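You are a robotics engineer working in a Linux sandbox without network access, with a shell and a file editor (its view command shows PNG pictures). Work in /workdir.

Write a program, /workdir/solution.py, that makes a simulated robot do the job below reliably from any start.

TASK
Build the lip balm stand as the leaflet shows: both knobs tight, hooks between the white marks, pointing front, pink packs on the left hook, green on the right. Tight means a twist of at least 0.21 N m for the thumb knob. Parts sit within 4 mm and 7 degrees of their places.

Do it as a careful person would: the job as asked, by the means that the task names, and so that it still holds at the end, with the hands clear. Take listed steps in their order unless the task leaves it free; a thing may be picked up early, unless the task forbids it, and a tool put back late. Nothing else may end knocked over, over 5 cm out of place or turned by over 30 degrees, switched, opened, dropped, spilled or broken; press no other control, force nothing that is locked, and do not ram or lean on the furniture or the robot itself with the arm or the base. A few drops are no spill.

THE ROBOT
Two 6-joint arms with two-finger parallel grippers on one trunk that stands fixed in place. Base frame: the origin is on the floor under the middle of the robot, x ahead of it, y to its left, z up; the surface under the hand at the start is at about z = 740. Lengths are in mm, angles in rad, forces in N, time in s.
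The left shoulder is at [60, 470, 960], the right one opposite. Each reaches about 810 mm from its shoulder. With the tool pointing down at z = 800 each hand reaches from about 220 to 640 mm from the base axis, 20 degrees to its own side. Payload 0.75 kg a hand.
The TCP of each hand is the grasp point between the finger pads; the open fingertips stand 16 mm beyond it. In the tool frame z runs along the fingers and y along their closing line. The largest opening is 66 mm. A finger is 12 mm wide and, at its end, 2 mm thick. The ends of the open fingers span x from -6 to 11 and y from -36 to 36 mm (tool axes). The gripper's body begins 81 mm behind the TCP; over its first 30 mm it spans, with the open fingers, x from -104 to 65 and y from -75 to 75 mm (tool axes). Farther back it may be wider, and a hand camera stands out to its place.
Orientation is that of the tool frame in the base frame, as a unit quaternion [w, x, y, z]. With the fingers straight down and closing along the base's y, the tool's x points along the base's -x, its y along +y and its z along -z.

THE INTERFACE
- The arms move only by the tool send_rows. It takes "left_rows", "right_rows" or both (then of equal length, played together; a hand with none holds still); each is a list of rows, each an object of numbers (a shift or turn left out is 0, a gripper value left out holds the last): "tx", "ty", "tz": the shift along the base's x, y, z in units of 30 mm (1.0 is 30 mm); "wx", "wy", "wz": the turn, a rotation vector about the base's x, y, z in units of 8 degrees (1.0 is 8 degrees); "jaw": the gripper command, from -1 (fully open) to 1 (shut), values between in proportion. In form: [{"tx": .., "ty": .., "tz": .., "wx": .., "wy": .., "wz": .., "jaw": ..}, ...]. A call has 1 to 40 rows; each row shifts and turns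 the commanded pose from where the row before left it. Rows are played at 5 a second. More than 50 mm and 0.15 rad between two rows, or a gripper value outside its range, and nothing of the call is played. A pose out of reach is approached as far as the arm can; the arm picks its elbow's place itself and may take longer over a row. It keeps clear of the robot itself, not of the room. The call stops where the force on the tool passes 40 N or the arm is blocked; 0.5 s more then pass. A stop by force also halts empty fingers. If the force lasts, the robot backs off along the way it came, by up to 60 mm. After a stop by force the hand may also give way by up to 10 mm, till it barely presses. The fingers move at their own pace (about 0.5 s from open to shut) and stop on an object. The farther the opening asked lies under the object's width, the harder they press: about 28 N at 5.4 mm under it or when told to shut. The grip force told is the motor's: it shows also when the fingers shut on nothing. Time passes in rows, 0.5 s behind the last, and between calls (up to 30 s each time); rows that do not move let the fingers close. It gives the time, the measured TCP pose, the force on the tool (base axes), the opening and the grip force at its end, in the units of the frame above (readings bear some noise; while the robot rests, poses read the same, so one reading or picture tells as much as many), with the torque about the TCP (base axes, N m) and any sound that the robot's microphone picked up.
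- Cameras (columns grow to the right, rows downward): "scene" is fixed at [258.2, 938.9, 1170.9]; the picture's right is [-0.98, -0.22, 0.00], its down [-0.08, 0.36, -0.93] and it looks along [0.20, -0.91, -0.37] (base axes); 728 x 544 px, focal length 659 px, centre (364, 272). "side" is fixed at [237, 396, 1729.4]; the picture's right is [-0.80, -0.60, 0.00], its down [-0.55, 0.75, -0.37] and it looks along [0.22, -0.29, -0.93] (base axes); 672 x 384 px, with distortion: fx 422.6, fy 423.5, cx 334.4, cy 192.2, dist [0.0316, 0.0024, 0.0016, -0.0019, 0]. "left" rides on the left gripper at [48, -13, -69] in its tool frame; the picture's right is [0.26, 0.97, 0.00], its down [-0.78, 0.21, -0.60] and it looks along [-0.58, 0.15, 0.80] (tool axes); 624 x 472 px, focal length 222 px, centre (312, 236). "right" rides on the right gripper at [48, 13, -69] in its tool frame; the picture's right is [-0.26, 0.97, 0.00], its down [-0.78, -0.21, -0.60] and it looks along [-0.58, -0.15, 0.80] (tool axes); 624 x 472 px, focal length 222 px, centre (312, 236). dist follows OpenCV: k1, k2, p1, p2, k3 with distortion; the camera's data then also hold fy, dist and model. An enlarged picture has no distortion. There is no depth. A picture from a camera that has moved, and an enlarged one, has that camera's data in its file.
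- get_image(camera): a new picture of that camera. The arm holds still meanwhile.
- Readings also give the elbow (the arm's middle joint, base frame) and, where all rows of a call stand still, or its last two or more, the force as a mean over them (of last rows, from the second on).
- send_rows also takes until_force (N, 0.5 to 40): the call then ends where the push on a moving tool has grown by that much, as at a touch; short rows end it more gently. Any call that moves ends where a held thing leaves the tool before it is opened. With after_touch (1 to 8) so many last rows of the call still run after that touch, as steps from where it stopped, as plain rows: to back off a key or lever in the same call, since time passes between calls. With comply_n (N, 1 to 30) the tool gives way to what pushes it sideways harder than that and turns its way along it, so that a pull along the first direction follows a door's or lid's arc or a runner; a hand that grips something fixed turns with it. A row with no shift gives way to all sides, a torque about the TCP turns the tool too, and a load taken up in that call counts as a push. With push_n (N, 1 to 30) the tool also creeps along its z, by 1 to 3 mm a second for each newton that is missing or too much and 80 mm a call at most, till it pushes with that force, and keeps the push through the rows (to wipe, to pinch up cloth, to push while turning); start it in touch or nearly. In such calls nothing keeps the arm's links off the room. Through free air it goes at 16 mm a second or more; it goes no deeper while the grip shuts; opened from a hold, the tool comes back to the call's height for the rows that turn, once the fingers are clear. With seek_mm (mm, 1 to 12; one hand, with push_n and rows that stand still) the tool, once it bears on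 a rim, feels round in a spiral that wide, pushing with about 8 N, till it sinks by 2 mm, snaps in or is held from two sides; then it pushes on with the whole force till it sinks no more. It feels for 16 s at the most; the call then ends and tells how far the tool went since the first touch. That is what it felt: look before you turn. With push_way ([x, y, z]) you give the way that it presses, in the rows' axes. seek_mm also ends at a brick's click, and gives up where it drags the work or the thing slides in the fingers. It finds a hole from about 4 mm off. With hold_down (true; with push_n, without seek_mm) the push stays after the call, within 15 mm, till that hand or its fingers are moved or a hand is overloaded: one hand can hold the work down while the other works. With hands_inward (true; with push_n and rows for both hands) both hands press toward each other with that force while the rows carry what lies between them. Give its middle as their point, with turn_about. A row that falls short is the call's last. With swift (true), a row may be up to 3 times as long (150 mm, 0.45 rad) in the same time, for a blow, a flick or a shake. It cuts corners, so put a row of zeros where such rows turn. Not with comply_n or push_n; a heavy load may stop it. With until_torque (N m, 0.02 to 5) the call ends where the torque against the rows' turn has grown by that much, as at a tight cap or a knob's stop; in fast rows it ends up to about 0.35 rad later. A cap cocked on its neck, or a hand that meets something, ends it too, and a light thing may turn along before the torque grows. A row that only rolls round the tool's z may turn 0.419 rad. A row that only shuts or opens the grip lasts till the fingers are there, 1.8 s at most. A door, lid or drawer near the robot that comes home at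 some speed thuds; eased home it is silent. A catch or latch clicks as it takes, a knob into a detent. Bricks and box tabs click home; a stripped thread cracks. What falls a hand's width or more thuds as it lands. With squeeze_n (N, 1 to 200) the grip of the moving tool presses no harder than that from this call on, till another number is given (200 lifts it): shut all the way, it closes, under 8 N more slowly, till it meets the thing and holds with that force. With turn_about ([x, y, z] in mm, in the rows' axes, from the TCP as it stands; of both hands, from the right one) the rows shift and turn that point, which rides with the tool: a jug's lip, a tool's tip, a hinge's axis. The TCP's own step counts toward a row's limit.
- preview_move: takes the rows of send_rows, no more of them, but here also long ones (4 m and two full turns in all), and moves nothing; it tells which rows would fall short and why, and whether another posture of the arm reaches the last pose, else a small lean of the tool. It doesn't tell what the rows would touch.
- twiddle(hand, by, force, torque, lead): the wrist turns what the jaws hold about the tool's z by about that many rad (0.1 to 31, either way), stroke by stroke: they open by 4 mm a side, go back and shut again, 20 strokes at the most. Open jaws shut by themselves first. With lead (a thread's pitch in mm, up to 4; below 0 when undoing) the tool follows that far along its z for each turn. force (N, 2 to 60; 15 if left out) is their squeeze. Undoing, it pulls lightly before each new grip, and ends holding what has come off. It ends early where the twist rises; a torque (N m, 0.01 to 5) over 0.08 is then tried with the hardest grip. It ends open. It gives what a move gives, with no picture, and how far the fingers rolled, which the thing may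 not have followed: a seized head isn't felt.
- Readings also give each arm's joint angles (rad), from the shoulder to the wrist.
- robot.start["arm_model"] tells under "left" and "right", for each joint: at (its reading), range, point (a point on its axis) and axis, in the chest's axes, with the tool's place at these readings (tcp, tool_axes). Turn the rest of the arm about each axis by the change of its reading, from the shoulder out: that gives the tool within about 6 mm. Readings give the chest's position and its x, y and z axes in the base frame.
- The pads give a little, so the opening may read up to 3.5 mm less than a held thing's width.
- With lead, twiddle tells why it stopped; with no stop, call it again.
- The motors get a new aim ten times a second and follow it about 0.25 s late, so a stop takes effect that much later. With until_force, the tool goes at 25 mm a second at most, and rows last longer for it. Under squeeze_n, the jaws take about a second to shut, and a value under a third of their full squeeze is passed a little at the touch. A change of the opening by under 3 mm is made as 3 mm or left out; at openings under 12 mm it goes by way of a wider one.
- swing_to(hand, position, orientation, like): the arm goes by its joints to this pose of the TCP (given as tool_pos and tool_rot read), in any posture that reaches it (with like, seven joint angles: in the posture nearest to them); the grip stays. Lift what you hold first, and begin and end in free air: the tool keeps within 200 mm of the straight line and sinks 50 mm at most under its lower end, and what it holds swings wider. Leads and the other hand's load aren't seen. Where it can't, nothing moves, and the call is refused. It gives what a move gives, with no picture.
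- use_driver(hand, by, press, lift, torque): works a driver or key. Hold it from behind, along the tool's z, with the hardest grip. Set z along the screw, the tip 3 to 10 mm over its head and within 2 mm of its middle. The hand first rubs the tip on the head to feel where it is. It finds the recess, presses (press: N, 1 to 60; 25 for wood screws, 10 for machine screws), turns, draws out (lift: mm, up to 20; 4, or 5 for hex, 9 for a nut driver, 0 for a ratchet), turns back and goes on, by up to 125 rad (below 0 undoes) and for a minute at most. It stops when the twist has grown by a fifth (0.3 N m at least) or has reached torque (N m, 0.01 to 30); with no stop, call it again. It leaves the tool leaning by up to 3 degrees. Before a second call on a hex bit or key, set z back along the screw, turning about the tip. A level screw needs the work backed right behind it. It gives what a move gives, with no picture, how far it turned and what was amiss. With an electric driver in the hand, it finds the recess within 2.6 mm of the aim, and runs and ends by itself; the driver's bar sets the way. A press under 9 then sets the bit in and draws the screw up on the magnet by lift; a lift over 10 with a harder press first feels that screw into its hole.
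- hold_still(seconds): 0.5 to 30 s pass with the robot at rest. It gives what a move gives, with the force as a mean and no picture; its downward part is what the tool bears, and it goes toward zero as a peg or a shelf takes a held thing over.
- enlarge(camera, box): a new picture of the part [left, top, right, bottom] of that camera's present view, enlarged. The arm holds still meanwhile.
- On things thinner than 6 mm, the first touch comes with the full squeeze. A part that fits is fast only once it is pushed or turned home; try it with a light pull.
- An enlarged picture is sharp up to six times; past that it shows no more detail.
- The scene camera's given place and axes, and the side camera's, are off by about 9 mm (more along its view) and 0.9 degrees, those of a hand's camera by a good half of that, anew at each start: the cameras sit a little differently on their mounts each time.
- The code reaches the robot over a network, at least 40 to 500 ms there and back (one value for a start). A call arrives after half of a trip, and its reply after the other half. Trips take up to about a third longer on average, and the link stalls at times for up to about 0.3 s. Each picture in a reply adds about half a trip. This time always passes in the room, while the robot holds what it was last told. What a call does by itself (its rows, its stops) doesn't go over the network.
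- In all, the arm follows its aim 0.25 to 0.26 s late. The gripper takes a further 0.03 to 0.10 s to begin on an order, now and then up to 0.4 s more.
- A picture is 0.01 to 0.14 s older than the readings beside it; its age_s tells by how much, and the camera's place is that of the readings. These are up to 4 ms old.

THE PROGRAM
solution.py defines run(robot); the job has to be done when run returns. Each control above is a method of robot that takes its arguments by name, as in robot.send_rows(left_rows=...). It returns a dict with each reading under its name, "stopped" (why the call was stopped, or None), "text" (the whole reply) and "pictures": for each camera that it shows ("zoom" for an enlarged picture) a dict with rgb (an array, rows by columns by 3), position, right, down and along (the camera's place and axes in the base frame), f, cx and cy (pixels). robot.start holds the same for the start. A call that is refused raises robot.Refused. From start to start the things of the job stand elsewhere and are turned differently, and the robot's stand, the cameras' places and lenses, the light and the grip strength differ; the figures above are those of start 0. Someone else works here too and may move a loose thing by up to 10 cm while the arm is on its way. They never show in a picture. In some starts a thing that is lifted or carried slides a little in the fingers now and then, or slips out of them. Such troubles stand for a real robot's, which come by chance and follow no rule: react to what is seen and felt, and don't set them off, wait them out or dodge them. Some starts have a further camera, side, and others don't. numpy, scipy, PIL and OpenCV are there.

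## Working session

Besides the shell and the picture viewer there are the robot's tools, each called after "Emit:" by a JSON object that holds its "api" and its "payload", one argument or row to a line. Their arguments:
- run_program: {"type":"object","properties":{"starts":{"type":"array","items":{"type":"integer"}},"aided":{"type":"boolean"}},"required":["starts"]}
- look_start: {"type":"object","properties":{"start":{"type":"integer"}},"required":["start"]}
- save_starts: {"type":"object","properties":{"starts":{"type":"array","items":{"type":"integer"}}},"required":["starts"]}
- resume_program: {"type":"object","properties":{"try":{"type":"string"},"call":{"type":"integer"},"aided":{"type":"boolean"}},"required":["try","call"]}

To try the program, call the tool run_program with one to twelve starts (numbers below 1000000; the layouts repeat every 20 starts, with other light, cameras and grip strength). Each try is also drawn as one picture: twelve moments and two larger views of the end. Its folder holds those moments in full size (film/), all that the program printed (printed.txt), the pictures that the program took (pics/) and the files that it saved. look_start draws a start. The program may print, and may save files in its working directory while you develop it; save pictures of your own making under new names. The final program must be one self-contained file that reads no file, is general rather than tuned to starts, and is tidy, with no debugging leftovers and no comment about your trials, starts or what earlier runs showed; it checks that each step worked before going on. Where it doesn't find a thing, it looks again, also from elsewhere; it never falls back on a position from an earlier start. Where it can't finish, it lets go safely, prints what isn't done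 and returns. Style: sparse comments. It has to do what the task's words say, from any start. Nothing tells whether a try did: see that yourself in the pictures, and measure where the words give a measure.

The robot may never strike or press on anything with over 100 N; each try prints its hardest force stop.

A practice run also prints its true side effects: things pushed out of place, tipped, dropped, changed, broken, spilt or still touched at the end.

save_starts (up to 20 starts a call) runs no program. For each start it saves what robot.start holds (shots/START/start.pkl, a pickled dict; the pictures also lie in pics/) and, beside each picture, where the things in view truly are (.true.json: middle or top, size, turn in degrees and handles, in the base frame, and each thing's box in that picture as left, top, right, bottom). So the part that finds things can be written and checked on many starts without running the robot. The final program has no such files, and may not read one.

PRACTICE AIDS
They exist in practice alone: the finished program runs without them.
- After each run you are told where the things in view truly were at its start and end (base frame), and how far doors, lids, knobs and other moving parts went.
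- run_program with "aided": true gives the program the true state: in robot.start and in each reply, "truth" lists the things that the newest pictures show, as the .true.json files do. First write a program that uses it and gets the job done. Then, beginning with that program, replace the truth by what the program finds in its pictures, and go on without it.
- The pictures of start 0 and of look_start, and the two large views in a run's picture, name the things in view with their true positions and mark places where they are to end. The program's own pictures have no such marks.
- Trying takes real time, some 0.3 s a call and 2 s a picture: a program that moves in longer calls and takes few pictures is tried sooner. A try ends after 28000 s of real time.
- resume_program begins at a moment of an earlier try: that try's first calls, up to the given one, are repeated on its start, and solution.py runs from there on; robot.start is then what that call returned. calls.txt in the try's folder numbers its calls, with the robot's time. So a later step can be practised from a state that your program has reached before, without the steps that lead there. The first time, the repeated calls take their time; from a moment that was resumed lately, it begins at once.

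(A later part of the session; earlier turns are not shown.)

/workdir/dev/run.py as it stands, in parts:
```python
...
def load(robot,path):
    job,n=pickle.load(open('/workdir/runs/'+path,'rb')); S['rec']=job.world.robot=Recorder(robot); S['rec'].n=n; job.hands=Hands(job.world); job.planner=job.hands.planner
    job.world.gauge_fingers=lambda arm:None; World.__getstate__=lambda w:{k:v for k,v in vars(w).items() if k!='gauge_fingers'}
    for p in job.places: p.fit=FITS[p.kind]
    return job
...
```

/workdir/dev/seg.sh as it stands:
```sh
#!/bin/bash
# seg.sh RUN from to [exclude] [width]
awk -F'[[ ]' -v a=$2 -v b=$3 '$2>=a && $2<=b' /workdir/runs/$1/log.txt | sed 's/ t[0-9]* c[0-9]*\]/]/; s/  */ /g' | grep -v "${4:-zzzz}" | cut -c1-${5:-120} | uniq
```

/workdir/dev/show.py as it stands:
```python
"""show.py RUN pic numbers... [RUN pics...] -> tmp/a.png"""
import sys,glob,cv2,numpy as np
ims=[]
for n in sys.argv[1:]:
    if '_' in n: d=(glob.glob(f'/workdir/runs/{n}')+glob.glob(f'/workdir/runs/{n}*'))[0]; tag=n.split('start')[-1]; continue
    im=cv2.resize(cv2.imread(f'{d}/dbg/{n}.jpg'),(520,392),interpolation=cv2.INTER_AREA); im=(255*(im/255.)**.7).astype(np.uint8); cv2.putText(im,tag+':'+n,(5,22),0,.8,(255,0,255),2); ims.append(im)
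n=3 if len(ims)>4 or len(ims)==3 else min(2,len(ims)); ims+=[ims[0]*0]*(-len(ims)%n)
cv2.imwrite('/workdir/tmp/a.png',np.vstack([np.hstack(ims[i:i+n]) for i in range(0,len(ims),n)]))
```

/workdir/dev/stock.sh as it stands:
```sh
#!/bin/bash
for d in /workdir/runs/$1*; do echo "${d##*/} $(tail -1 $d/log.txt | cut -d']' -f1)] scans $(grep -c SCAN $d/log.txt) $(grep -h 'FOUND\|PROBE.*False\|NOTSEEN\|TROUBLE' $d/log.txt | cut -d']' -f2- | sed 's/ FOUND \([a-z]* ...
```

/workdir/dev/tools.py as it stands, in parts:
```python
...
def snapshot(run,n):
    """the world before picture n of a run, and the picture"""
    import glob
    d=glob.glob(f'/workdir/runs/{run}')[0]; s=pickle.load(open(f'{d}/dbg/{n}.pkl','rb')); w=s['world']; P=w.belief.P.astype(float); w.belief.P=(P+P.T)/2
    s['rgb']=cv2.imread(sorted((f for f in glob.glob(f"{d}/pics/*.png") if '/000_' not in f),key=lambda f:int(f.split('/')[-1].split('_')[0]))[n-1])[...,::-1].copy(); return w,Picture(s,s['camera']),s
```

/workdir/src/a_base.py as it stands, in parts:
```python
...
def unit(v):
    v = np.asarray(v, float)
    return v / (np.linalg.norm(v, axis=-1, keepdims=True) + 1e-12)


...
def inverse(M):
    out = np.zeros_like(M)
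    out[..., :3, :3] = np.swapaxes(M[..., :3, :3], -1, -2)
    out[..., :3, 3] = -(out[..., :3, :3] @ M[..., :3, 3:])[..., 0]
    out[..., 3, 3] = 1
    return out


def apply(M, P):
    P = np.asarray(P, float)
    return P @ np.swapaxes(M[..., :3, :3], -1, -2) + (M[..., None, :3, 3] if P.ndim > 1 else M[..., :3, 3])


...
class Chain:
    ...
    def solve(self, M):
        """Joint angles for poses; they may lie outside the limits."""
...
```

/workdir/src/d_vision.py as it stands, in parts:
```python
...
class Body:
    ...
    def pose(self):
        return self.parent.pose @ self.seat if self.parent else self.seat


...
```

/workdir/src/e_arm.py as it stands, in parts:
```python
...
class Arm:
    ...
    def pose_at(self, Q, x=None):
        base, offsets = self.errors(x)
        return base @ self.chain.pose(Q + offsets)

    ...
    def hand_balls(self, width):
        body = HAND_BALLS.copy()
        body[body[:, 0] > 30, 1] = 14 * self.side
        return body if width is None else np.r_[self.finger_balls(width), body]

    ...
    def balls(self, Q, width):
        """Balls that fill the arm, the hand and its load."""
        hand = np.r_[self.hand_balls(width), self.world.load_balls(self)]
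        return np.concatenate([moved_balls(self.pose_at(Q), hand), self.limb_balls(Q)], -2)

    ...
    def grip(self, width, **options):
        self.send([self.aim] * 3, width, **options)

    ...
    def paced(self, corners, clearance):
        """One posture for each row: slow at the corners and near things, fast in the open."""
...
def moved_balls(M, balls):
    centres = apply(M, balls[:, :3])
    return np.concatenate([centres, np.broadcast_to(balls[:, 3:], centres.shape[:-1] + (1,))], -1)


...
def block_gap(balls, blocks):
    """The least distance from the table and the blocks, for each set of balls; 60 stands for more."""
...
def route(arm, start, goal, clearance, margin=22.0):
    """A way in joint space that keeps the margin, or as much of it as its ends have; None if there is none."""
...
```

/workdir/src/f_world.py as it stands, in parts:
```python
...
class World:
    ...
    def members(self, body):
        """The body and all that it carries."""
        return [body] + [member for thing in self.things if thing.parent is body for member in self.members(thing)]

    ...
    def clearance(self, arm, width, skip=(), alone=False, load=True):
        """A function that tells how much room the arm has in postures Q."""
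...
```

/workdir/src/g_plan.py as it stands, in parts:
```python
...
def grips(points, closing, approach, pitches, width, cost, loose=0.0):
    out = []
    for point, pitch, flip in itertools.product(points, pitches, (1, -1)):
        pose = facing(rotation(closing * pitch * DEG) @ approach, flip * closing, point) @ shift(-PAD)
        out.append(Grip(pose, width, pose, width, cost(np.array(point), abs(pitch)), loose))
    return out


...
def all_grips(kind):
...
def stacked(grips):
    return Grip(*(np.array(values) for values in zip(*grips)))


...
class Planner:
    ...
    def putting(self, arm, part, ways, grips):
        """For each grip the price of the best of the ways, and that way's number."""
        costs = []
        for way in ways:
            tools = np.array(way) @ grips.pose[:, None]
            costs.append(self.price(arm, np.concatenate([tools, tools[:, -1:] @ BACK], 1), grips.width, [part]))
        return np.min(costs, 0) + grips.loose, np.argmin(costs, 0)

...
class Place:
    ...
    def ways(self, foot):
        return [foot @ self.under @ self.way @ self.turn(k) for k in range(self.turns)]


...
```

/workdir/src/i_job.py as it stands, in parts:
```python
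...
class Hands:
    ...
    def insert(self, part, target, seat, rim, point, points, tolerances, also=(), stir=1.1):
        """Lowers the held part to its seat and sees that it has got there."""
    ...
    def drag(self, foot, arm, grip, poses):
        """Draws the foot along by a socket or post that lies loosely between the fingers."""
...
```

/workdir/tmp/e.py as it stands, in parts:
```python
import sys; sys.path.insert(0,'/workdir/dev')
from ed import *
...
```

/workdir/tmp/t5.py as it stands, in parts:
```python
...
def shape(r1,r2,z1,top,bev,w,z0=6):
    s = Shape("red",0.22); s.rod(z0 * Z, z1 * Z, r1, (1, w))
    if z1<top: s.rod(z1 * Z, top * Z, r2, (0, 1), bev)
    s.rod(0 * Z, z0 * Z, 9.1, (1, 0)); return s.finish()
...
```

```bash
cd /workdir; export OMP_NUM_THREADS=1; cat > tmp/t6.py <<'E'
import sys; sys.path.insert(0,'/workdir/dev')
from tools import *
job,n=pickle.load(open('/workdir/runs/'+sys.argv[1],'rb')); w=job.world; w.stocked=True; vars(w).pop('room',0); P=Planner(w)
for pl in job.steps[3]+job.steps[4]:
    g=P.grips[pl.kind]
    for arm in w.arms:
        c=P.putting(arm,None,pl.ways(job.base.part.pose),g)[0]; k=np.argsort(c)[:4]
        print(pl.name,arm.hand,[(round(c[j],1),apply(g.pose[j],PAD).round().tolist(),g.pose[j][:3,2].round(1).tolist()) for j in k[:3] if np.isfinite(c[j])],(c<5).sum())
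E
python tmp/t6.py 028_start3/ck_5.pkl | sed 's/np.float64//g; s/\.0\b//g'; dev/seg.sh 028_start3 78 124 "zzz" 105
```

```text
left hook left [((14.4), [0, -24, -9], [0, 0.5, -0.9]), ((14.4), [0, -24, -9], [0, 1, -0.3]), ((14.4), [0, -24, -9], [0, 1, -0.3])] 0
left hook right [((14.8), [0, -24, -9], [-0.5, 0.7, -0.5]), ((14.8), [0, -24, -9], [-0.4, 0.9, -0.2]), ((14.8), [0, -24, -9], [-0.5, 0.9, -0.1])] 0
right hook left [((14.4), [0, -24, -9], [0.2, 1, -0.2]), ((14.4), [0, -24, -9], [0, 0.9, -0.5]), ((14.4), [0, -24, -9], [0, 0.7, -0.7])] 0
right hook right [((14.5), [0, -24, -9], [-0.2, 0.9, -0.4]), ((14.5), [0, -24, -9], [-0.2, 0.9, -0.4]), ((14.5), [0, -24, -9], [-0.5, 0.9, 0])] 0
rear pink pack left [((0.5), [16, 0, 104], [0.3, 0, -1]), ((0.5), [16, 0, 104], [0.3, 0, -1]), ((0.5), [-16, 0, 104], [0, 0, -1])] 24
rear pink pack right [] 0
rear green pack left [((0.5), [16, 0, 104], [0.5, 0, -0.9]), ((0.6), [-16, 0, 104], [0.3, 0, -1]), ((0.6), [-16, 0, 104], [0.3, 0, -1])] 22
rear green pack right [((5.2), [0, -8, 55], [0, 1, 0]), ((5.4), [0, -8, 55], [0, 1, 0]), ((6), [0, -8, 35], [0, 1, 0])] 0
[79] pic46 left x1.2 post q0.75 n253 z0.8 d[0.0 0.5 0.7 | -1.7 -0.3 0.3]
[79] pic46 left x1.2 post q0.74 n252 z0.5 d[-0.0 0.7 1.2 | -0.3 0.4 0.4]
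[80] pic47 scene x4.6 post q0.76 n42 z2.9 d[-2.5 -0.4 -0.6 | 0.3 -0.8 1.3]
[80] pic47 scene x4.6 post q0.73 n42 z0.3 d[-1.1 -0.4 -0.6 | -0.3 -0.8 1.2]
[80] survey post sigma [0.8 0.2 0.6 | 1.1 0.2 0.2] abs[-0.2 4.1 -0.9]
[80] plan post 0.8 left at[ -0. -0. 126.] z[-0. -1. -0.] y[ 1. -0. -0.]
[81] travel left [506. 17. 952.] err [-0.5 -0.2 -2.3 | 0.4 0.1 -0.0]
[82] pic48 scene x2.1 foot q0.85 n222 z0.4 d[0.0 0.0 0.0 | 0.0 0.0 -0.0]
[82] pic48 scene x2.1 post q0.77 n234 z0.5 d[-0.2 -0.0 -0.7 | 0.5 -0.1 0.0]
[82] pic48 scene x2.1 post q0.77 n235 z0.6 d[-0.3 0.0 -1.2 | 0.6 -0.1 -0.0]
[83] pic49 left x1.2 post q0.73 n239 z1.1 d[-0.1 0.4 -0.8 | -0.1 -0.2 -0.3]
[83] pic49 left x1.2 post q0.72 n238 z0.5 d[-0.6 2.1 0.3 | 0.9 0.2 -0.3]
[83] survey post sigma [0.4 0.7 0.5 | 0.2 0.1 0.6] abs[2.6 2.7 0.1] rel[ 1.4 -0.5 0.2]
[84] pic50 scene x6.0 foot q0.86 n282 z0.5 d[-0.0 0.0 -0.0 | 0.0 0.0 -0.0]
[84] pic50 scene x6.0 post q0.59 n113 z2.5 d[-0.2 -0.1 -0.2 | 0.1 -0.1 0.1]
[84] pic50 scene x6.0 post q0.72 n114 z0.7 d[-0.3 -1.1 -0.9 | -1.0 -0.2 0.3]
[85] pic51 left x1.0 post q0.74 n202 z0.8 d[0.6 -0.8 -1.1 | 1.0 -0.1 0.6]
[85] pic51 left x1.0 post q0.72 n197 z1.2 d[-1.1 3.6 4.3 | 3.0 -0.3 0.6]
[86] travel right [404. -7. 942.] err [0.3 -0.8 -1.7 | -0.1 -0.0 -0.0]
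[87] pic52 right x5.0 foot q0.78 n278 z0.8 d[-0.2 0.3 0.3 | -0.1 0.0 0.0]
[87] pic52 right x5.0 post q0.77 n190 z2.8 d[0.6 0.6 -0.3 | -0.4 -0.4 0.1]
[87] pic52 right x5.0 post q0.88 n189 z0.6 d[0.6 0.4 -0.7 | -0.8 -0.3 0.2]
[88] travel right [ 530. -220. 891.] err [-0.5 0.1 -1.0 | 0.0 -0.1 0.2]
[89] pic53 right x6.0 foot q0.74 n284 z2.0 d[0.9 -0.3 -0.3 | 0.2 0.2 -0.1]
[89] pic53 right x6.0 post q0.83 n141 z1.3 d[0.1 0.3 0.2 | 0.3 -0.2 0.2]
[89] survey post sigma [0.2 0.2 0.2 | 0.2 0.2 0.4] abs[1. 2.9 1.3] rel[ 0. -0.4 1.3]
[93] settle left [-0.1 -1.2 0.6 | -0.4 0.1 0.1]
[94] pic54 right x6.0 foot q0.72 n268 z1.1 d[-0.1 0.1 -0.1 | 0.0 0.0 -0.0]
[94] pic54 right x6.0 post q0.84 n210 z0.6 d[0.0 -0.0 0.0 | 0.2 -0.0 -0.0]
[94] survey post sigma [0.1 0.3 0.2 | 0.2 0.2 0.4] abs[1.1 3.1 0.3] rel[ 0.1 -0.2 0.4]
[97] sink False [2.9 -2.6 36.5 | -0.4 -0.0 0.6]
[99] pic55 left x1.0 post q0.74 n200 z1.1 d[0.2 -0.7 0.3 | 0.2 0.2 -0.2]
[99] pic55 left x1.0 post q0.73 n202 z0.7 d[-0.1 0.7 0.7 | 1.2 0.8 -0.1]
[100] pic56 right x6.0 foot q0.69 n262 z1.7 d[0.2 0.4 -0.1 | -0.0 0.0 0.0]
[100] pic56 right x6.0 post q0.73 n228 z2.2 d[0.2 0.5 -0.1 | 0.2 -0.0 0.3]
[100] pic56 right x6.0 post q0.83 n228 z1.0 d[1.2 0.5 -0.5 | 0.7 -1.6 0.0]
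[101] travel right [443. -53. 918.] err [0.6 -0.4 1.4 | 0.3 0.1 -0.2]
[102] pic57 right x3.8 foot q0.64 n250 z0.9 d[0.6 0.5 0.1 | -0.0 0.1 0.0]
[102] pic57 right x3.8 post q0.87 n207 z1.4 d[2.4 1.1 -1.1 | -0.6 -0.9 -1.3]
[103] travel right [326. 65. 919.] err [0.6 0.7 1.1 | 0.2 0.2 0.1]
[104] pic58 right x5.4 foot q0.82 n236 z0.6 d[0.2 -0.1 -0.3 | -0.0 0.0 0.1]
[104] pic58 right x5.4 post q0.62 n173 z1.5 d[0.3 -0.5 -0.1 | 0.1 0.2 -0.2]
[104] pic58 right x5.4 post q0.73 n175 z1.5 d[0.7 0.8 -1.0 | 1.8 0.3 -0.3]
[105] travel right [362. -55. 913.] err [-0.7 -0.1 -0.7 | -0.2 -0.1 -0.1]
[106] pic59 right x4.9 foot q0.68 n251 z1.3 d[-0.2 1.6 0.6 | -0.2 -0.0 0.0]
[106] pic59 right x4.9 post q0.77 n187 z2.4 d[0.1 -2.0 0.4 | -0.1 -1.1 -1.1]
[106] pic59 right x4.9 post q0.89 n187 z1.1 d[-0.5 -0.9 -0.5 | 1.2 -1.1 -0.7]
[106] survey post sigma [1.8 1.0 1.8 | 0.5 0.9 0.6] abs[1.2 3.1 2.4] rel[0.6 0.2 2.5]
[109] settle left [-0.1 -0.8 -2.5 | -0.1 -0.0 -0.1]
[110] pic60 scene x6.0 foot q0.82 n248 z1.2 d[0.1 -0.1 0.1 | -0.0 0.0 -0.0]
[110] pic60 scene x6.0 post q0.63 n200 z2.1 d[0.6 1.3 1.0 | 0.9 -0.3 -1.1]
[110] pic60 scene x6.0 post q0.75 n200 z1.1 d[0.1 -1.9 -2.9 | -2.1 -0.9 -0.7]
[111] pic61 right x5.0 foot q0.63 n247 z1.6 d[0.1 0.2 -0.1 | -0.0 0.0 0.0]
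[111] pic61 right x5.0 post q0.81 n191 z2.4 d[2.9 -3.1 2.9 | -2.3 -1.8 1.2]
[112] pic62 left x1.0 post q0.67 n201 z0.9 d[0.0 -0.6 -0.0 | 0.1 0.2 0.1]
[112] pic62 left x1.0 post q0.65 n198 z0.7 d[-0.4 1.1 0.7 | 1.1 1.0 0.4]
[113] travel right [417. -11. 869.] err [-0.3 0.6 -0.3 | 0.1 0.1 0.2]
[114] pic63 right x3.6 foot q0.68 n251 z1.2 d[0.4 -0.1 -0.5 | 0.0 0.2 -0.1]
[114] pic63 right x3.6 post q0.79 n159 z1.0 d[-0.0 0.0 -0.1 | 0.0 -0.1 -0.1]
[114] pic63 right x3.6 post q0.82 n159 z0.2 d[0.3 -0.0 0.0 | 0.0 -0.3 -0.3]
[114] survey post sigma [0.2 0.1 0.6 | 0.1 0.1 0.4] abs[1.4 2.9 0.5] rel[ 0.7 -0.1 0.5]
[116] settle left [0.7 0.6 -0.3 | 0.0 -0.1 0.2]
[117] pic64 scene x6.0 foot q0.85 n241 z0.5 d[-0.0 -0.0 0.0 | -0.0 0.0 -0.0]
[117] pic64 scene x6.0 post q0.57 n191 z1.1 d[0.1 -0.3 -0.1 | 0.0 -0.1 -0.1]
[117] pic64 scene x6.0 post q0.73 n189 z0.9 d[-0.2 -1.9 -1.2 | -1.1 -0.8 -0.3]
[118] pic65 right x3.6 foot q0.60 n266 z2.5 d[-0.1 0.3 0.3 | -0.0 -0.0 0.1]
[118] pic65 right x3.6 foot q0.69 n265 z0.9 d[-0.1 0.4 0.4 | -0.1 0.1 0.2]
[118] pic65 right x3.6 post q0.80 n145 z1.2 d[0.4 -0.9 0.3 | -0.6 -0.5 0.7]
[119] pic66 left x1.0 post q0.66 n199 z1.2 d[0.1 -0.7 -0.1 | 0.3 -0.0 0.0]
[119] pic66 left x1.0 post q0.67 n197 z0.4 d[0.2 -1.0 -0.9 | 0.4 -0.1 -0.1]
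[120] travel right [ 549. -217. 940.] err [-0.1 -0.6 0.3 | -0.1 0.1 0.3]
[121] pic67 right x6.0 foot q0.64 n269 z1.7 d[0.7 0.6 0.5 | -0.0 0.2 0.2]
[121] pic67 right x6.0 post q0.81 n210 z1.1 d[0.2 0.1 0.2 | 0.2 0.1 0.0]
[121] survey post sigma [0.1 0.1 0.2 | 0.1 0.1 0.4] abs[1. 3.3 0.6] rel[-0.1 0.4 0.4]
[124] sink False [3.5 -1.5 36.3 | -0.2 -0.0 0.7]
```

```bash
cd /workdir; export OMP_NUM_THREADS=1; grep -l seek_mm runs/*/talk.txt | head; python - <<'E'
import sys; sys.path.insert(0,'/workdir/dev')
from tools import *
job,n=pickle.load(open('/workdir/runs/028_start3/ck_5.pkl','rb')); w=job.world; w.stocked=True; vars(w).pop('room',0); P=Planner(w)
g=stacked(all_grips('hook')); k=g.width==12; arm=w.arms[0]
blocks=[(ALOFT @ pose, half) for pose, half in SHAPES['hook'].blocks]
r=block_gap(moved_balls(ALOFT @ g.pose[k], arm.hand_balls(18)), blocks)
print(r.reshape(3,-1,2)[:,:,0].round(1))
E
awk '/^## 9[3-8] /{p=1} /^## 99 /{p=0} p' runs/028_start3/talk.txt | grep "##\|left_tool_pos\|left_ft" | tr '\n' ' ' | sed 's/##/\n##/g' | cut -c1-170
```

```text
[[-0.9  0.2  0.2 -0.3 -0.5 -0.2  0.7  1.5  0.6  0.  -0.1  0.1  0.2 -0.  -1.2]
 [ 0.6  1.6  2.1  2.3  1.6  0.6  0.8  1.4  0.7  0.8 -0.5 -2.5 -2.9 -2.4 -3.1]
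 [-3.  -2.4 -2.6 -1.6  0.2  1.   0.9  1.2  0.3  0.5  1.8  2.1  2.2  1.6  0.7]]

## 93 send_rows {'left_rows': 2} left_tool_pos: [505.4, 14.6, 922.2] left_ft_force: [2.8, -1.5, 2.8] 
## 94 enlarge {'camera': 'right', 'box': [259, 101, 363, 180]} 
## 95 send_rows {'left_rows': 6} left_tool_pos: [506.9, 14.1, 917.5] left_ft_force: [-11.4, 7.1, 6.5] 
## 96 send_rows {'left_rows': 18} left_tool_pos: [507.4, 13.8, 917.4] left_ft_force: [4.0, -2.7, 9.5] 
## 97 send_rows {'left_rows': 18} left_tool_pos: [508.0, 13.4, 917.2] left_ft_force: [6.0, -3.3, 10.0] 
## 98 send_rows {'left_rows': 2} left_tool_pos: [508.2, 13.4, 917.5] left_ft_force: [11.3, -5.9, -9.0] 
```

```bash
cd /workdir; export OMP_NUM_THREADS=1; cat dev/sinks.py; python dev/sinks.py 028 024 2>&1 | cut -c1-150 | head -50
```

```text
import sys,glob,re
for f in sorted(sum((glob.glob(f'/workdir/runs/{r}*/log.txt') for r in sys.argv[1:]),[])):
    cur=[];name='';last=None
    for l in open(f):
        if 'PLACE ' in l: name=l.split('PLACE ')[1].strip()
        if ' settle ' in l: st=l[l.index('[',1):].split(' |')[0]+']'
        m=re.search(r'   at \[(.*?) \|',l)
        if m and m[1]!=last: cur.append(m[1]); last=m[1]
        if ' sink ' in l:
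            if len(cur)>1: print(f.split('/')[-2][9:],name,st,'->','; '.join(cur),l.split('sink ')[1][:1])
            else: print('.',end='')
            cur=[]
..1 cross bar [-0.0 0.3 -0.8] -> 0.9 -1.2 30.0; -2.2 -0.2 20.3 T
.1 right knob [-0.3 0.2 -2.0] -> 0.9 -0.7 3.2; -0.4 1.3 -0.9 T
1 left hook [0.1 0.5 -0.6] -> 1.0 0.6 17.2; 0.3 -1.9 8.1 T
1 right hook [0.3 -1.2 -1.3] -> 2.8 -2.7 14.9; -1.4 -0.6 11.4 T
10 right post [0.9 0.4 1.5] -> 3.2 0.2 42.0; 2.0 -2.0 41.8; 2.7 -2.4 41.2; 1.3 -2.0 40.5 F
10 right post [0.8 0.4 2.2] -> 2.5 -1.1 42.5; 3.0 -3.1 41.7; 1.4 -2.1 41.0; 2.0 -3.2 40.2 F
....10 left knob [0.3 -0.3 -0.9] -> -0.4 0.3 6.4; -0.0 0.2 6.2; 0.7 0.0 6.4; -0.8 0.4 6.4 F
10 left knob [0.3 -0.1 2.0] -> -0.4 0.4 6.6; 1.3 0.4 6.5; 1.1 -0.2 6.4; -0.2 -0.6 6.6 F
..12 right post [0.3 -0.2 -0.8] -> 1.7 0.8 33.7; -3.6 -0.9 20.4 T
......19 right post [-0.8 0.3 -2.8] -> 0.4 -2.8 36.9; 2.7 -2.0 36.6; 2.3 -1.4 36.3; 2.8 0.1 35.7 F
19 right post [-0.3 -0.5 0.2] -> -1.5 -1.0 32.9; 0.0 0.9 32.9; 1.6 -0.2 32.8; -1.2 5.5 21.8 T
4 left post [0.6 0.7 -1.5] -> 1.7 -1.8 37.6; 2.5 -1.7 37.1; -2.0 4.3 19.9 T
......7 right post [-0.5 0.4 0.7] -> 4.0 0.5 42.1; 6.5 -1.2 42.3; 4.7 -0.9 41.6; 5.3 -1.9 41.5 F
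....7 right knob [-0.5 0.4 -0.1] -> 2.6 -1.9 6.5; -0.6 0.8 6.6; -2.6 2.1 6.7; -1.4 2.1 6.7 F
7 right knob [0.2 0.9 0.5] -> 1.3 1.6 6.5; -2.2 2.9 6.4; -1.6 2.3 6.6; -2.1 2.4 6.5 F
.7 right hook [0.3 0.8 -1.8] -> 0.2 1.6 15.6; -1.1 -3.3 -1.5 T
7 left hook [-1.1 0.6 -4.7] -> 0.5 0.1 16.9; -0.8 0.2 10.6 T
.....Traceback (most recent call last):
  File "/workdir/dev/sinks.py", line 6, in <module>
    if ' settle ' in l: st=l[l.index('[',1):].split(' |')[0]+']'
                             ~~~~~~~^^^^^^^
ValueError: substring not found
```

```bash
cd /workdir; cp solution.py tmp/sol_full.py; cat > solution.py <<'E'
import sys; sys.path.insert(0,'/workdir/dev')
import numpy as np
def run(robot):
    p0=np.array([505.4,14.6,922.2])
    def show(t,r): print(t,(np.array(r['left_tool_pos'])-p0).round(1),r['left_ft_force'],round(r['time']),'|',r['stopped'] or '', ' '.join(l for l in r['text'].split('\n') if not l.startswith(('left_','right_','time','chest')))[:150])
    r=robot.start; show('start',r)
    for k,off in enumerate([None,(2,2),(-2,2),(-2.5,-1),(0,-3),(3,0)]):
        if off:
            r=robot.send_rows(left_rows=[dict(tz=(p0[2]+12-r['left_tool_pos'][2])/30/8)]*8+[{}])
            for _ in range(3):
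                d=(p0+[*off,2]-r['left_tool_pos'])/30
                r=robot.send_rows(left_rows=[dict(tx=d[0]/2,ty=d[1]/2,tz=d[2]/2)]*2)
            r=robot.send_rows(left_rows=[dict(tz=-.06)]*5); show('at',r)
        r=robot.send_rows(left_rows=[{}]*5,push_n=5,seek_mm=5,push_way=[0,0,-1]); show('seek',r)
E
```

```text
(no output)
```

Emit:
{"api": "resume_program", "payload": {
  "try": "028_start3",
  "call": 95,
  "aided": true
}}

```text
start 3: the program ran to its end; ended at 305 s after 31 calls; force stops 1, the hardest at 40 N; side effects: wj post0 is still touched; picture: runs/029_start3/film.png
truly, at the start (base frame, mm): stand foot middle [468.0, 99.0, 764.0], turned -86.0 degrees; square post middle [470.0, 267.0, 748.0], turned -87.0 degrees; square post middle [431.0, 354.0, 748.0], turned -77.0 degrees; cross bar middle [295.0, 93.0, 750.0], turned -72.0 degrees; display hook middle [543.0, -118.0, 787.0], turned -89.0 degrees; lip balm pack middle [344.0, -121.0, 801.0], turned -89.0 degrees; lip balm pack middle [410.0, -204.0, 801.0], turned -89.0 degrees; display hook middle [544.0, -202.0, 787.0], turned -89.0 degrees; lip balm pack middle [346.0, -205.0, 801.0], turned -89.0 degrees; lip balm pack middle [409.0, -120.0, 801.0], turned -89.0 degrees; thumb knob middle [317.0, 244.0, 750.0], turned -8.0 degrees; thumb knob middle [269.0, 395.0, 750.0], turned 10.0 degrees; lotion pump middle [348.0, 434.0, 815.0], turned 0.0 degrees; lotion pump middle [423.0, 434.0, 815.0], turned 0.0 degrees; lotion pump middle [498.0, 434.0, 815.0], turned 0.0 degrees; pump rack middle [423.0, 440.0, 785.0], turned -90.0 degrees
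truly, at the end (base frame, mm): stand foot middle [472.0, 96.0, 764.0], turned -84.0 degrees; square post middle [515.0, 2.0, 871.0], turned -174.0 degrees; square post middle [431.0, 354.0, 748.0], turned -77.0 degrees; cross bar middle [295.0, 93.0, 750.0], turned -72.0 degrees; display hook middle [543.0, -118.0, 787.0], turned -89.0 degrees; lip balm pack middle [344.0, -121.0, 801.0], turned -89.0 degrees; lip balm pack middle [410.0, -204.0, 801.0], turned -89.0 degrees; display hook middle [544.0, -202.0, 787.0], turned -89.0 degrees; lip balm pack middle [346.0, -205.0, 801.0], turned -89.0 degrees; lip balm pack middle [409.0, -120.0, 801.0], turned -89.0 degrees; thumb knob middle [317.0, 244.0, 750.0], turned -8.0 degrees; thumb knob middle [269.0, 395.0, 750.0], turned 10.0 degrees; parts block middle [467.0, -161.0, 768.0], turned -89.0 degrees; stand leaflet middle [710.0, 195.0, 873.0], turned -89.0 degrees; teal t-shirt middle [425.0, -529.0, 763.0], its own corners (two of the hem, then the upper outer ends) [[348.0, -578.0, 742.0], [434.0, -609.0, 755.0], [507.0, -592.0, 751.0], [357.0, -446.0, 741.0]], the middle of its top edge [537.0, -523.0, 754.0], 24% lying open; lotion pump middle [498.0, 434.0, 815.0], turned 0.0 degrees
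start [ 1.6 -0.5 -4.8] [-11.4, 6.4, 5.5] 156 |  left joints allow a turn about the tool's z of: [0.698, -5.411]
seek [ 2.  -5.2 -6.9] [4.2, -0.3, 9.9] 174 |  left joints allow a turn about the tool's z of: [0.524, -5.411] the left tool went since the first touch: [0.2, -4.5, -1.9]
at [ 2.   4.3 -4.4] [-7.1, 3.1, -0.3] 182 |  left joints allow a turn about the tool's z of: [0.698, -5.236]
seek [ 0.7  0.1 -9.4] [12.0, -5.9, 6.6] 200 |  left joints allow a turn about the tool's z of: [0.524, -5.411] the left tool went since the first touch: [-2.9, -4.0, -2.5]
at [-1.6  1.   2.7] [1.2, -1.1, -3.0] 208 |  left joints allow a turn about the tool's z of: [0.698, -5.236]
seek [ -1.4  -3.6 -10.6] [12.1, -7.2, 7.1] 228 |  left joints allow a turn about the tool's z of: [0.524, -5.411] the left tool went since the first touch: [-0.8, -4.5, -1.8]
at [-1.5 -0.7  0.8] [-6.3, 3.5, -2.3] 236 |  left joints allow a turn about the tool's z of: [0.698, -5.236]
seek [ -1.6   1.3 -47.1] [12.8, -8.2, 5.2] 257 |  left joints allow a turn about the tool's z of: [0.524, -5.411] the left tool went since the first touch: [-1.2, 1.4, -0.6]
at [ -3.9  -1.8 -41.7] [-8.5, 8.3, 5.8] 266 |  left joints allow a turn about the tool's z of: [0.873, -5.061] stops so far: 2
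seek [ -4.7   2.3 -44.8] [-2.3, 1.0, -0.3] 280 | stopped in row 5 (left hand): it sank and bears again, or is held from two sides; the commanded pose is now the measured one left joints allow a turn about the tool's z of: [0.698, -5.236] the left tool went since the first touch: [-0.6, 4.0, -3.0] stops so far: 2 stopped in
at [  6.6   0.5 -33.1] [-3.0, 0.6, 1.9] 288 |  left joints allow a turn about the tool's z of: [1.047, -4.887] stops so far: 4, the hardest at 40 N
seek [ 12.8  -1.  -32.5] [8.7, -3.3, -2.6] 305 |  left joints allow a turn about the tool's z of: [1.222, -4.887] the left tool went since the first touch: [6.1, -1.3, 0.3] stops so far: 4, the hardes
```

```bash
cd /workdir; cp tmp/sol_full.py solution.py; dev/seg.sh 028_start0 624 641 "zzz" 125; dev/seg.sh 028_start5 430 753 "pic\|settle\|survey\|grip\|travel" 60 | tr '\n' ' ' | sed 's/twist \[[^]]*\]//g' | cut -c1-1500
```

```text
[624] CHECKPOINT 5 call 624
[624] DRAG [510.9 188.7 740.4] 170.0 ('left', array([98., 30., 62.]), array([-0.7, 0.3, -0.6]), '[492.1 136.5 740.4] -161.9')
[626] travel left [376. 196. 836.] err [4.7 -4.2 0.7 | -0.5 -0.5 -0.2]
[627] pic145 left x1.1 foot q0.23 n176 z1.4 d[1.1 -1.5 -0.5 | 0.3 -0.0 -0.3]
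[627] pic145 left x1.1 foot q0.80 n129 z1.0 d[-12.3 -3.4 -1.9 | -1.0 1.3 5.2]
[627] survey foot sigma [0.3 0.3 0.6 | 0.2 0.2 0.2] abs[-2.6 5.1 0.3]
[627] TROUBLE the straight way is out of reach | line < settle < drag < draw_foot < advance
[628] grip left 51.1 -> 51.1
[630] travel left [363. 48. 960.] err [-1.1 -0.5 -2.3 | 0.6 0.2 -0.2]
[631] pic146 left x2.1 block q0.89 n229 z1.5 d[-0.8 1.3 0.6 | -0.2 -0.0 -0.1]
[632] travel right [ 437. -289. 945.] err [1.8 1.3 3.5 | 0.1 -0.5 0.3]
[633] pic147 right x2.5 block q0.90 n233 z1.9 d[0.5 0.8 0.1 | -0.1 0.2 -0.2]
[634] pic148 scene x3.6 block q0.91 n242 z0.4 d[-0.0 -0.0 0.1 | -0.0 -0.0 0.0]
[635] travel left [344. 211. 907.] err [0.7 -0.1 2.7 | -0.6 -0.1 0.1]
[636] pic149 left x2.3 foot q0.57 n208 z2.0 d[1.3 0.0 0.6 | -0.1 -0.1 0.1]
[636] pic149 left x2.3 foot q0.52 n210 z1.6 d[1.7 0.0 0.9 | -0.2 -0.5 0.5]
[637] travel right [453. 110. 888.] err [0.3 -0.2 -1.9 | -0.0 0.3 0.1]
[638] pic150 right x1.9 foot q0.71 n238 z1.7 d[-1.1 0.2 0.2 | -0.1 -0.2 0.2]
[639] pic151 scene x3.1 foot q0.68 n234 z1.5 d[-0.3 0.0 -0.2 | 0.1 -0.0 0.1]
[639] DRAG [519.1 198.4 740.4] 164.5 ('left', array([98., 30., 62.]), array([-0.9, 0. , -0.5]), '[517.4 151.1 740.4] -165.8')
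[640] travel left [368. 210. 823.] err [-0.6 1.1 -3.8 | 0.3 0.3 0.1]
[641] pic152 left x1.2 foot q0.67 n216 z0.9 d[0.1 0.0 0.2 | -0.1 -0.0 0.0]
[641] survey foot sigma [0.2 0.2 0.3 | 0.2 0.1 0.1] abs[-1.9 4.4 0.4]
[435] plan knob 0.6 left at[ 0. 2. 16.] z[-0. 0.7 -0.7] y[ 1 [450] sink True [0.1 0.3 -1.2 | 0.1 -0.0 0.0] [451] inserted knob [0.4 0.9 -1.0 | -0.2 0.2 -0.2] [453] stroke ('left', 12, array([-0.07, 0.64, -0.77])) [457] left 35.3  [481] left 30.7  [503] left 26.7  [527] left 22.9  [544] left 18.3  [560] left 13.5  [577] left 9.6  [600] left 4.2  [608] left 3.4  [617] left 2.1  [636] left 0.8  [655] left -0.3  [666] twist -0.25 w30.5 [673] left -0.9  [689] left -1.4  [706] left -1.8  [709] twist 0.29 w30.4 [710] twist 0.39 w30.4 [711] twist 0.33 w30.6 [712] twist 0.31 w31.0 [713] twist 0.26 w31.0 [719] twist 0.34 w29.9 [723] left -2.0  [729] twist 0.46 w29.9 [733] left -2.3  [738] twist 0.27 w30.4 [739] twist 0.38 w30.4 [740] twist 0.37 w30.4 [741] twist 0.28 w30.5 [748] twist 0.29 w29.8 [752] left -2.3  [753] CHECKPOINT 5 call 753 [753] DRAG [538.2 145.3 740.2] -94.5 ('left', array([-98., 3 
```

```bash
cd /workdir; export OMP_NUM_THREADS=1; python - <<'E'
import sys; sys.path.insert(0,'/workdir/dev')
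from tools import *
job,n=pickle.load(open('/workdir/runs/028_start0/ck_5.pkl','rb')); w=job.world; w.stocked=True; vars(w).pop('room',0); P=Planner(w)
foot=job.base.part; arm=w.arms[0]
fork=stacked(grips([np.array([98,30,62.])],unit(X),-Z,[0],30,lambda p,a:0))
w2,p,s=snapshot('028_start0',145); q=w2.arms[0].q
room=w.clearance(arm,42); way=route(arm,arm.q,q,room,28); path=np.array(arm.paced(way,room)); print(len(way),len(path)); print(room(path).round()); print(arm.pose_at(path)[::3,:3,3].round().T); print((way).round(2))
for b in w.things:
    B=[(b.pose@M,h) for M,h in b.shape.blocks]; r=block_gap(arm.balls(path,42)*[1,1,1,1],B)
    if r.min()<25 and b.kind in('post','bar','knob','foot'): print(b.kind,b.pose[:3,3].round(),r.round())
E
awk '/^## 62[4-6] /{p=1} /^## 627 /{p=0} p' runs/028_start0/talk.txt | grep "##\|left_tool_pos\|left_ft\|left_joint" | tr '\n' ' ' | sed 's/##/\n##/g' | cut -c1-200; python dev/show.py 028_start0 145 152
```

```text
5 59
[26. 30. 38. 46. 54. 60. 60. 60. 60. 60. 60. 60. 60. 60. 60. 60. 60. 60. 60. 60. 60. 60. 60. 60. 60. 60. 60. 60. 56. 36. 36. 45. 36. 35. 35. 35. 35. 35. 36. 38. 40. 38. 36. 35. 35. 34. 34. 35. 34.
 33. 31. 31. 32. 33. 34. 36. 33. 22. 20.]
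[[ 576.  582.  580.  555.  505.  433.  358.  356.  370.  376.  366.  344.  344.  347.  349.  350.  351.  351.  350.  374.]
 [ 132.  136.  127.   98.   52.    1.  -36.  -38.  -25.   17.   76.  135.  140.  151.  165.  178.  191.  204.  213.  197.]
 [1020. 1053. 1127. 1205. 1267. 1303. 1308. 1290. 1211. 1099. 1002.  933.  929.  918.  904.  892.  880.  869.  862.  839.]]
[[ 0.75  0.81  0.61 -0.56  1.42  1.1 ]
 [ 1.11  0.22  1.46 -2.7   0.71  1.37]
 [ 0.95  0.08  2.43 -2.64  0.56  1.5 ]
 [ 0.81  0.12  2.52 -2.62  0.41 -0.31]
 [ 0.78  0.27  2.42 -2.71  0.46 -0.23]]
post [409. 175. 752.] [60. 60. 60. 60. 60. 60. 60. 60. 60. 60. 60. 60. 60. 60. 60. 60. 60. 60. 60. 60. 60. 60. 60. 60. 60. 60. 60. 60. 60. 52. 49. 57. 52. 46. 45. 45. 44. 43. 42. 41. 40. 38. 36. 35. 35. 34. 34. 35. 36.
 37. 39. 41. 43. 46. 46. 41. 33. 22. 20.]

## 624 send_rows {'left_rows': 7} left_tool_pos: [576.6, 129.8, 1011.0] left_ft_force: [5.0, -2.7, -4.7] left_joint angles: [0.752, 0.806, 0.0, 0.606, -0.555, 1.422, 1.101] 
## 625 send_rows {'left_rows': 40} left_tool_pos: [398.3, 248.0, 885.2] left_ft_force: [7.3, -6.4, -8.6] left_joint angles: [0.737, 0.105, 0.0, 2.494, -2.447, 0.511, -0.117] 
## 626 send_rows {'left_rows': 9} left_tool_pos: [384.0, 201.5, 836.4] left_ft_force: [-5.7, 5.1, 6.5] left_joint angles: [0.778, 0.272, 0.0, 2.419, -2.714, 0.457, -0.23] 
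```

```bash
cd /workdir; export OMP_NUM_THREADS=1; python - <<'E'
import sys; sys.path.insert(0,'/workdir/dev')
from tools import *
job,n=pickle.load(open('/workdir/runs/028_start0/ck_5.pkl','rb')); w=job.world; w.stocked=True; vars(w).pop('room',0); P=Planner(w)
foot=job.base.part; arm,grip,poses=P.drag(foot); q=arm.solve(foot.pose@grip.pose@BACK)
room=w.clearance(arm,43); way=route(arm,arm.q,q,room,28); path=np.array(arm.paced(way,room)); print(len(way),len(path)); print(room(path).round()[25:]); print(arm.pose_at(path)[34:,:3,3].round().T); print((way).round(2)); print(path[36:42].round(2))
Q=np.array([[0.737, 0.105, 2.494, -2.447, 0.511, -0.117],[0.778, 0.272, 2.419, -2.714, 0.457, -0.23]]); print(room(Q))
post=[b for b in w.all('post') if b.pose[0,3]<450][0]
for q in list(path[34:49:2])+list(Q):
    B=arm.balls(q[None],43)[0]; d=[block_gap(b[None],[(b_.pose@M,h) for b_ in w.members(foot) for M,h in b_.shape.blocks]) for b in B]; k=np.argmin(d); print(round(d[k]),apply(inverse(arm.pose_at(q)),B[k,:3]).round(),B[k].round(),'post in tool',apply(inverse(arm.pose_at(q))@post.pose,[[0,0,100],[0,0,230]]).round().tolist())
E
```

```text
5 49
[46. 45. 45. 45. 48. 56. 60. 52. 44. 44. 39. 34. 33. 38. 34. 30. 33. 36. 32. 30. 32. 36. 28. 26.]
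[[428. 419. 411. 403. 395. 385. 376. 368. 359. 349. 345. 350. 357. 369. 371.]
 [293. 280. 270. 261. 252. 244. 237. 231. 225. 219. 217. 214. 209. 202. 200.]
 [901. 897. 892. 888. 884. 880. 875. 872. 867. 863. 861. 858. 851. 838. 836.]]
[[ 0.75  0.81  0.61 -0.56  1.42  1.1 ]
 [ 0.67 -0.03  1.42 -0.92  1.17  0.65]
 [ 0.5   0.11  2.42 -1.94  0.81  0.6 ]
 [ 0.81  0.1   2.54 -2.59  0.4  -0.33]
 [ 0.78  0.26  2.43 -2.7   0.45 -0.24]]
[[ 0.69  0.1   2.49 -2.33  0.56  0.03]
 [ 0.7   0.1   2.5  -2.37  0.54 -0.02]
 [ 0.72  0.1   2.5  -2.4   0.52 -0.07]
 [ 0.74  0.1   2.51 -2.44  0.5  -0.12]
 [ 0.76  0.1   2.52 -2.48  0.47 -0.17]
 [ 0.77  0.1   2.52 -2.51  0.45 -0.22]]
[29.77 21.03]
44 [-13.  40. -52.] [384. 259. 939.  12.] post in tool [[-107.0, 68.0, 22.0], [-17.0, 138.0, -40.0]]
34 [ 14.  38. -38.] [388. 248. 938.  11.] post in tool [[-64.0, 71.0, 40.0], [34.0, 123.0, -27.0]]
38 [ 14.  38. -38.] [368. 230. 927.  11.] post in tool [[-28.0, 62.0, 51.0], [73.0, 101.0, -20.0]]
30 [ 8. 23. 15.] [386. 210. 877.   1.] post in tool [[4.0, 44.0, 59.0], [107.0, 68.0, -17.0]]
40 [ 8. 23. 15.] [364. 197. 866.   1.] post in tool [[28.0, 22.0, 63.0], [130.0, 32.0, -17.0]]
52 [  8. -23.  15.] [371. 227. 858.   1.] post in tool [[42.0, 1.0, 65.0], [142.0, 1.0, -18.0]]
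39 [  8. -23.  15.] [383. 220. 847.   1.] post in tool [[41.0, 1.0, 47.0], [141.0, 1.0, -36.0]]
26 [  8. -23.  15.] [397. 211. 832.   1.] post in tool [[42.0, 1.0, 25.0], [142.0, 1.0, -58.0]]
30 [ 8. 24. 11.] [400. 216. 892.   2.] post in tool [[-21.0, 51.0, 53.0], [84.0, 82.0, -18.0]]
21 [ 8. 23. 15.] [378. 169. 833.   1.] post in tool [[37.0, 0.0, 21.0], [138.0, 1.0, -61.0]]
```

View /workdir/runs/028_start0/film/08.png

```text
The path /workdir/runs/028_start0/film/08.png does not exist. Please provide a valid path.
```

```bash
cd /workdir; for s in 0 3 5; do grep -h "stroke (\|  *twist \| left -\?[0-2]\.\|CHECKPOINT [45]" runs/028_start$s/log.txt | cut -d']' -f2- | sed 's/ twist \[.*//; s/ *twist / /; s/ w[0-9.]*//; s/array//; s/call.*//' | tr -d '\n' | sed 's/stroke/\nstroke/g'; echo; done; dev/seg.sh 028_start0 590 624 "settle\|grip" 100 | grep -v twist | head -20
```

```text
 
stroke ('left', 44, ([ 0.,  0., -1.]))  left 33.1  left 27.8  left 22.8  left 16.9  left 10.8  left 5.1  left 2.4  left 4.6  left 0.9  left -0.9  left -1.5  left -2.7 0.35 0.42  left -2.7 0.42  left -2.2 CHECKPOINT 4  
stroke ('left', 15, ([-0.52, -0.38, -0.77]))  left 36.4  left 31.2  left 25.4  left 20.2  left 14.0  left 8.0  left 4.4  left 2.9  left 0.6  left -0.2  left -0.8  left -2.0 0.29 0.37  left -0.7 0.29 0.39 0.28  left -0.9 0.39 0.34 0.35 0.25 0.26  left -1.4 CHECKPOINT 5 
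 
stroke ('left', 44, ([ 0.,  0., -1.]))  left 31.2  left 29.2  left 24.0  left 19.6  left 13.8  left 8.0  left 2.2  left -0.1  left 1.2  left 0.1 0.26 0.33 0.25  left 0.4 0.30 0.27 0.36 0.43  left 0.4 0.34 0.26 0.44  left -0.1 CHECKPOINT 4  
stroke ('left', 14, ([-0.02,  0.64, -0.77]))  left 36.4  left 31.1  left 24.6  left 22.0  left 15.8  left 9.9  left 5.1  left 4.3  left 1.0  left -1.1  left -2.4  left -1.9 0.25  left -1.7 0.28 0.51  left -0.7 0.29 0.42  left -0.0 CHECKPOINT 5 
 
stroke ('left', 19, ([-0.26,  0.23, -0.94]))  left 32.8  left 29.2  left 23.5  left 20.2  left 15.7  left 11.5  left 7.1  left 4.6  left 2.0  left 1.2  left 0.0  left -1.1  left -1.6 0.26 0.26 0.40  left -2.1 0.44  left -2.2 0.45  left -2.2 CHECKPOINT 4  
stroke ('left', 12, ([-0.07,  0.64, -0.77]))  left 35.3  left 30.7  left 26.7  left 22.9  left 18.3  left 13.5  left 9.6  left 4.2  left 3.4  left 2.1  left 0.8  left -0.3 -0.25  left -0.9  left -1.4  left -1.8 0.29 0.39 0.33 0.31 0.26 0.34  left -2.0 0.46  left -2.3 0.27 0.38 0.37 0.28 0.29  left -2.3 CHECKPOINT 5 
[604] pic143 right x3.2 bar q0.77 n226 z0.8 d[0.1 -0.6 0.9 | -0.0 -0.0 0.0]
[604] pic143 right x3.2 post q0.76 n138 z1.0 d[0.1 -0.1 0.4 | -0.1 -0.3 -0.2]
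[604] pic143 right x3.2 knob q0.76 n131 z0.8 d[-0.0 -0.0 -0.3 | -0.0 0.1 -0.1]
[604] survey knob sigma [0.1 0.1 0.1 | 0.2 0.2 0.1] abs[-1.8 4.7 0.8] rel[0.7 0.2 0.9]
[623] pic144 right x3.2 bar q0.79 n230 z0.6 d[0.0 0.5 -0.3 | 0.0 0.0 0.1]
[623] pic144 right x3.2 post q0.83 n138 z0.6 d[0.0 0.4 -0.2 | 0.1 0.1 0.1]
[623] pic144 right x3.2 knob q0.76 n130 z0.4 d[-0.1 0.1 -0.2 | 0.0 0.1 -0.0]
[623] survey knob sigma [0.1 0.1 0.1 | 0.2 0.2 0.1] abs[-2.1 4.8 0.8] rel[0.5 0.8 0.8]
[624] CHECKPOINT 5 call 624
[624] DRAG [510.9 188.7 740.4] 170.0 ('left', array([98., 30., 62.]), array([-0.7, 0.3, -0.6]), '[49
```

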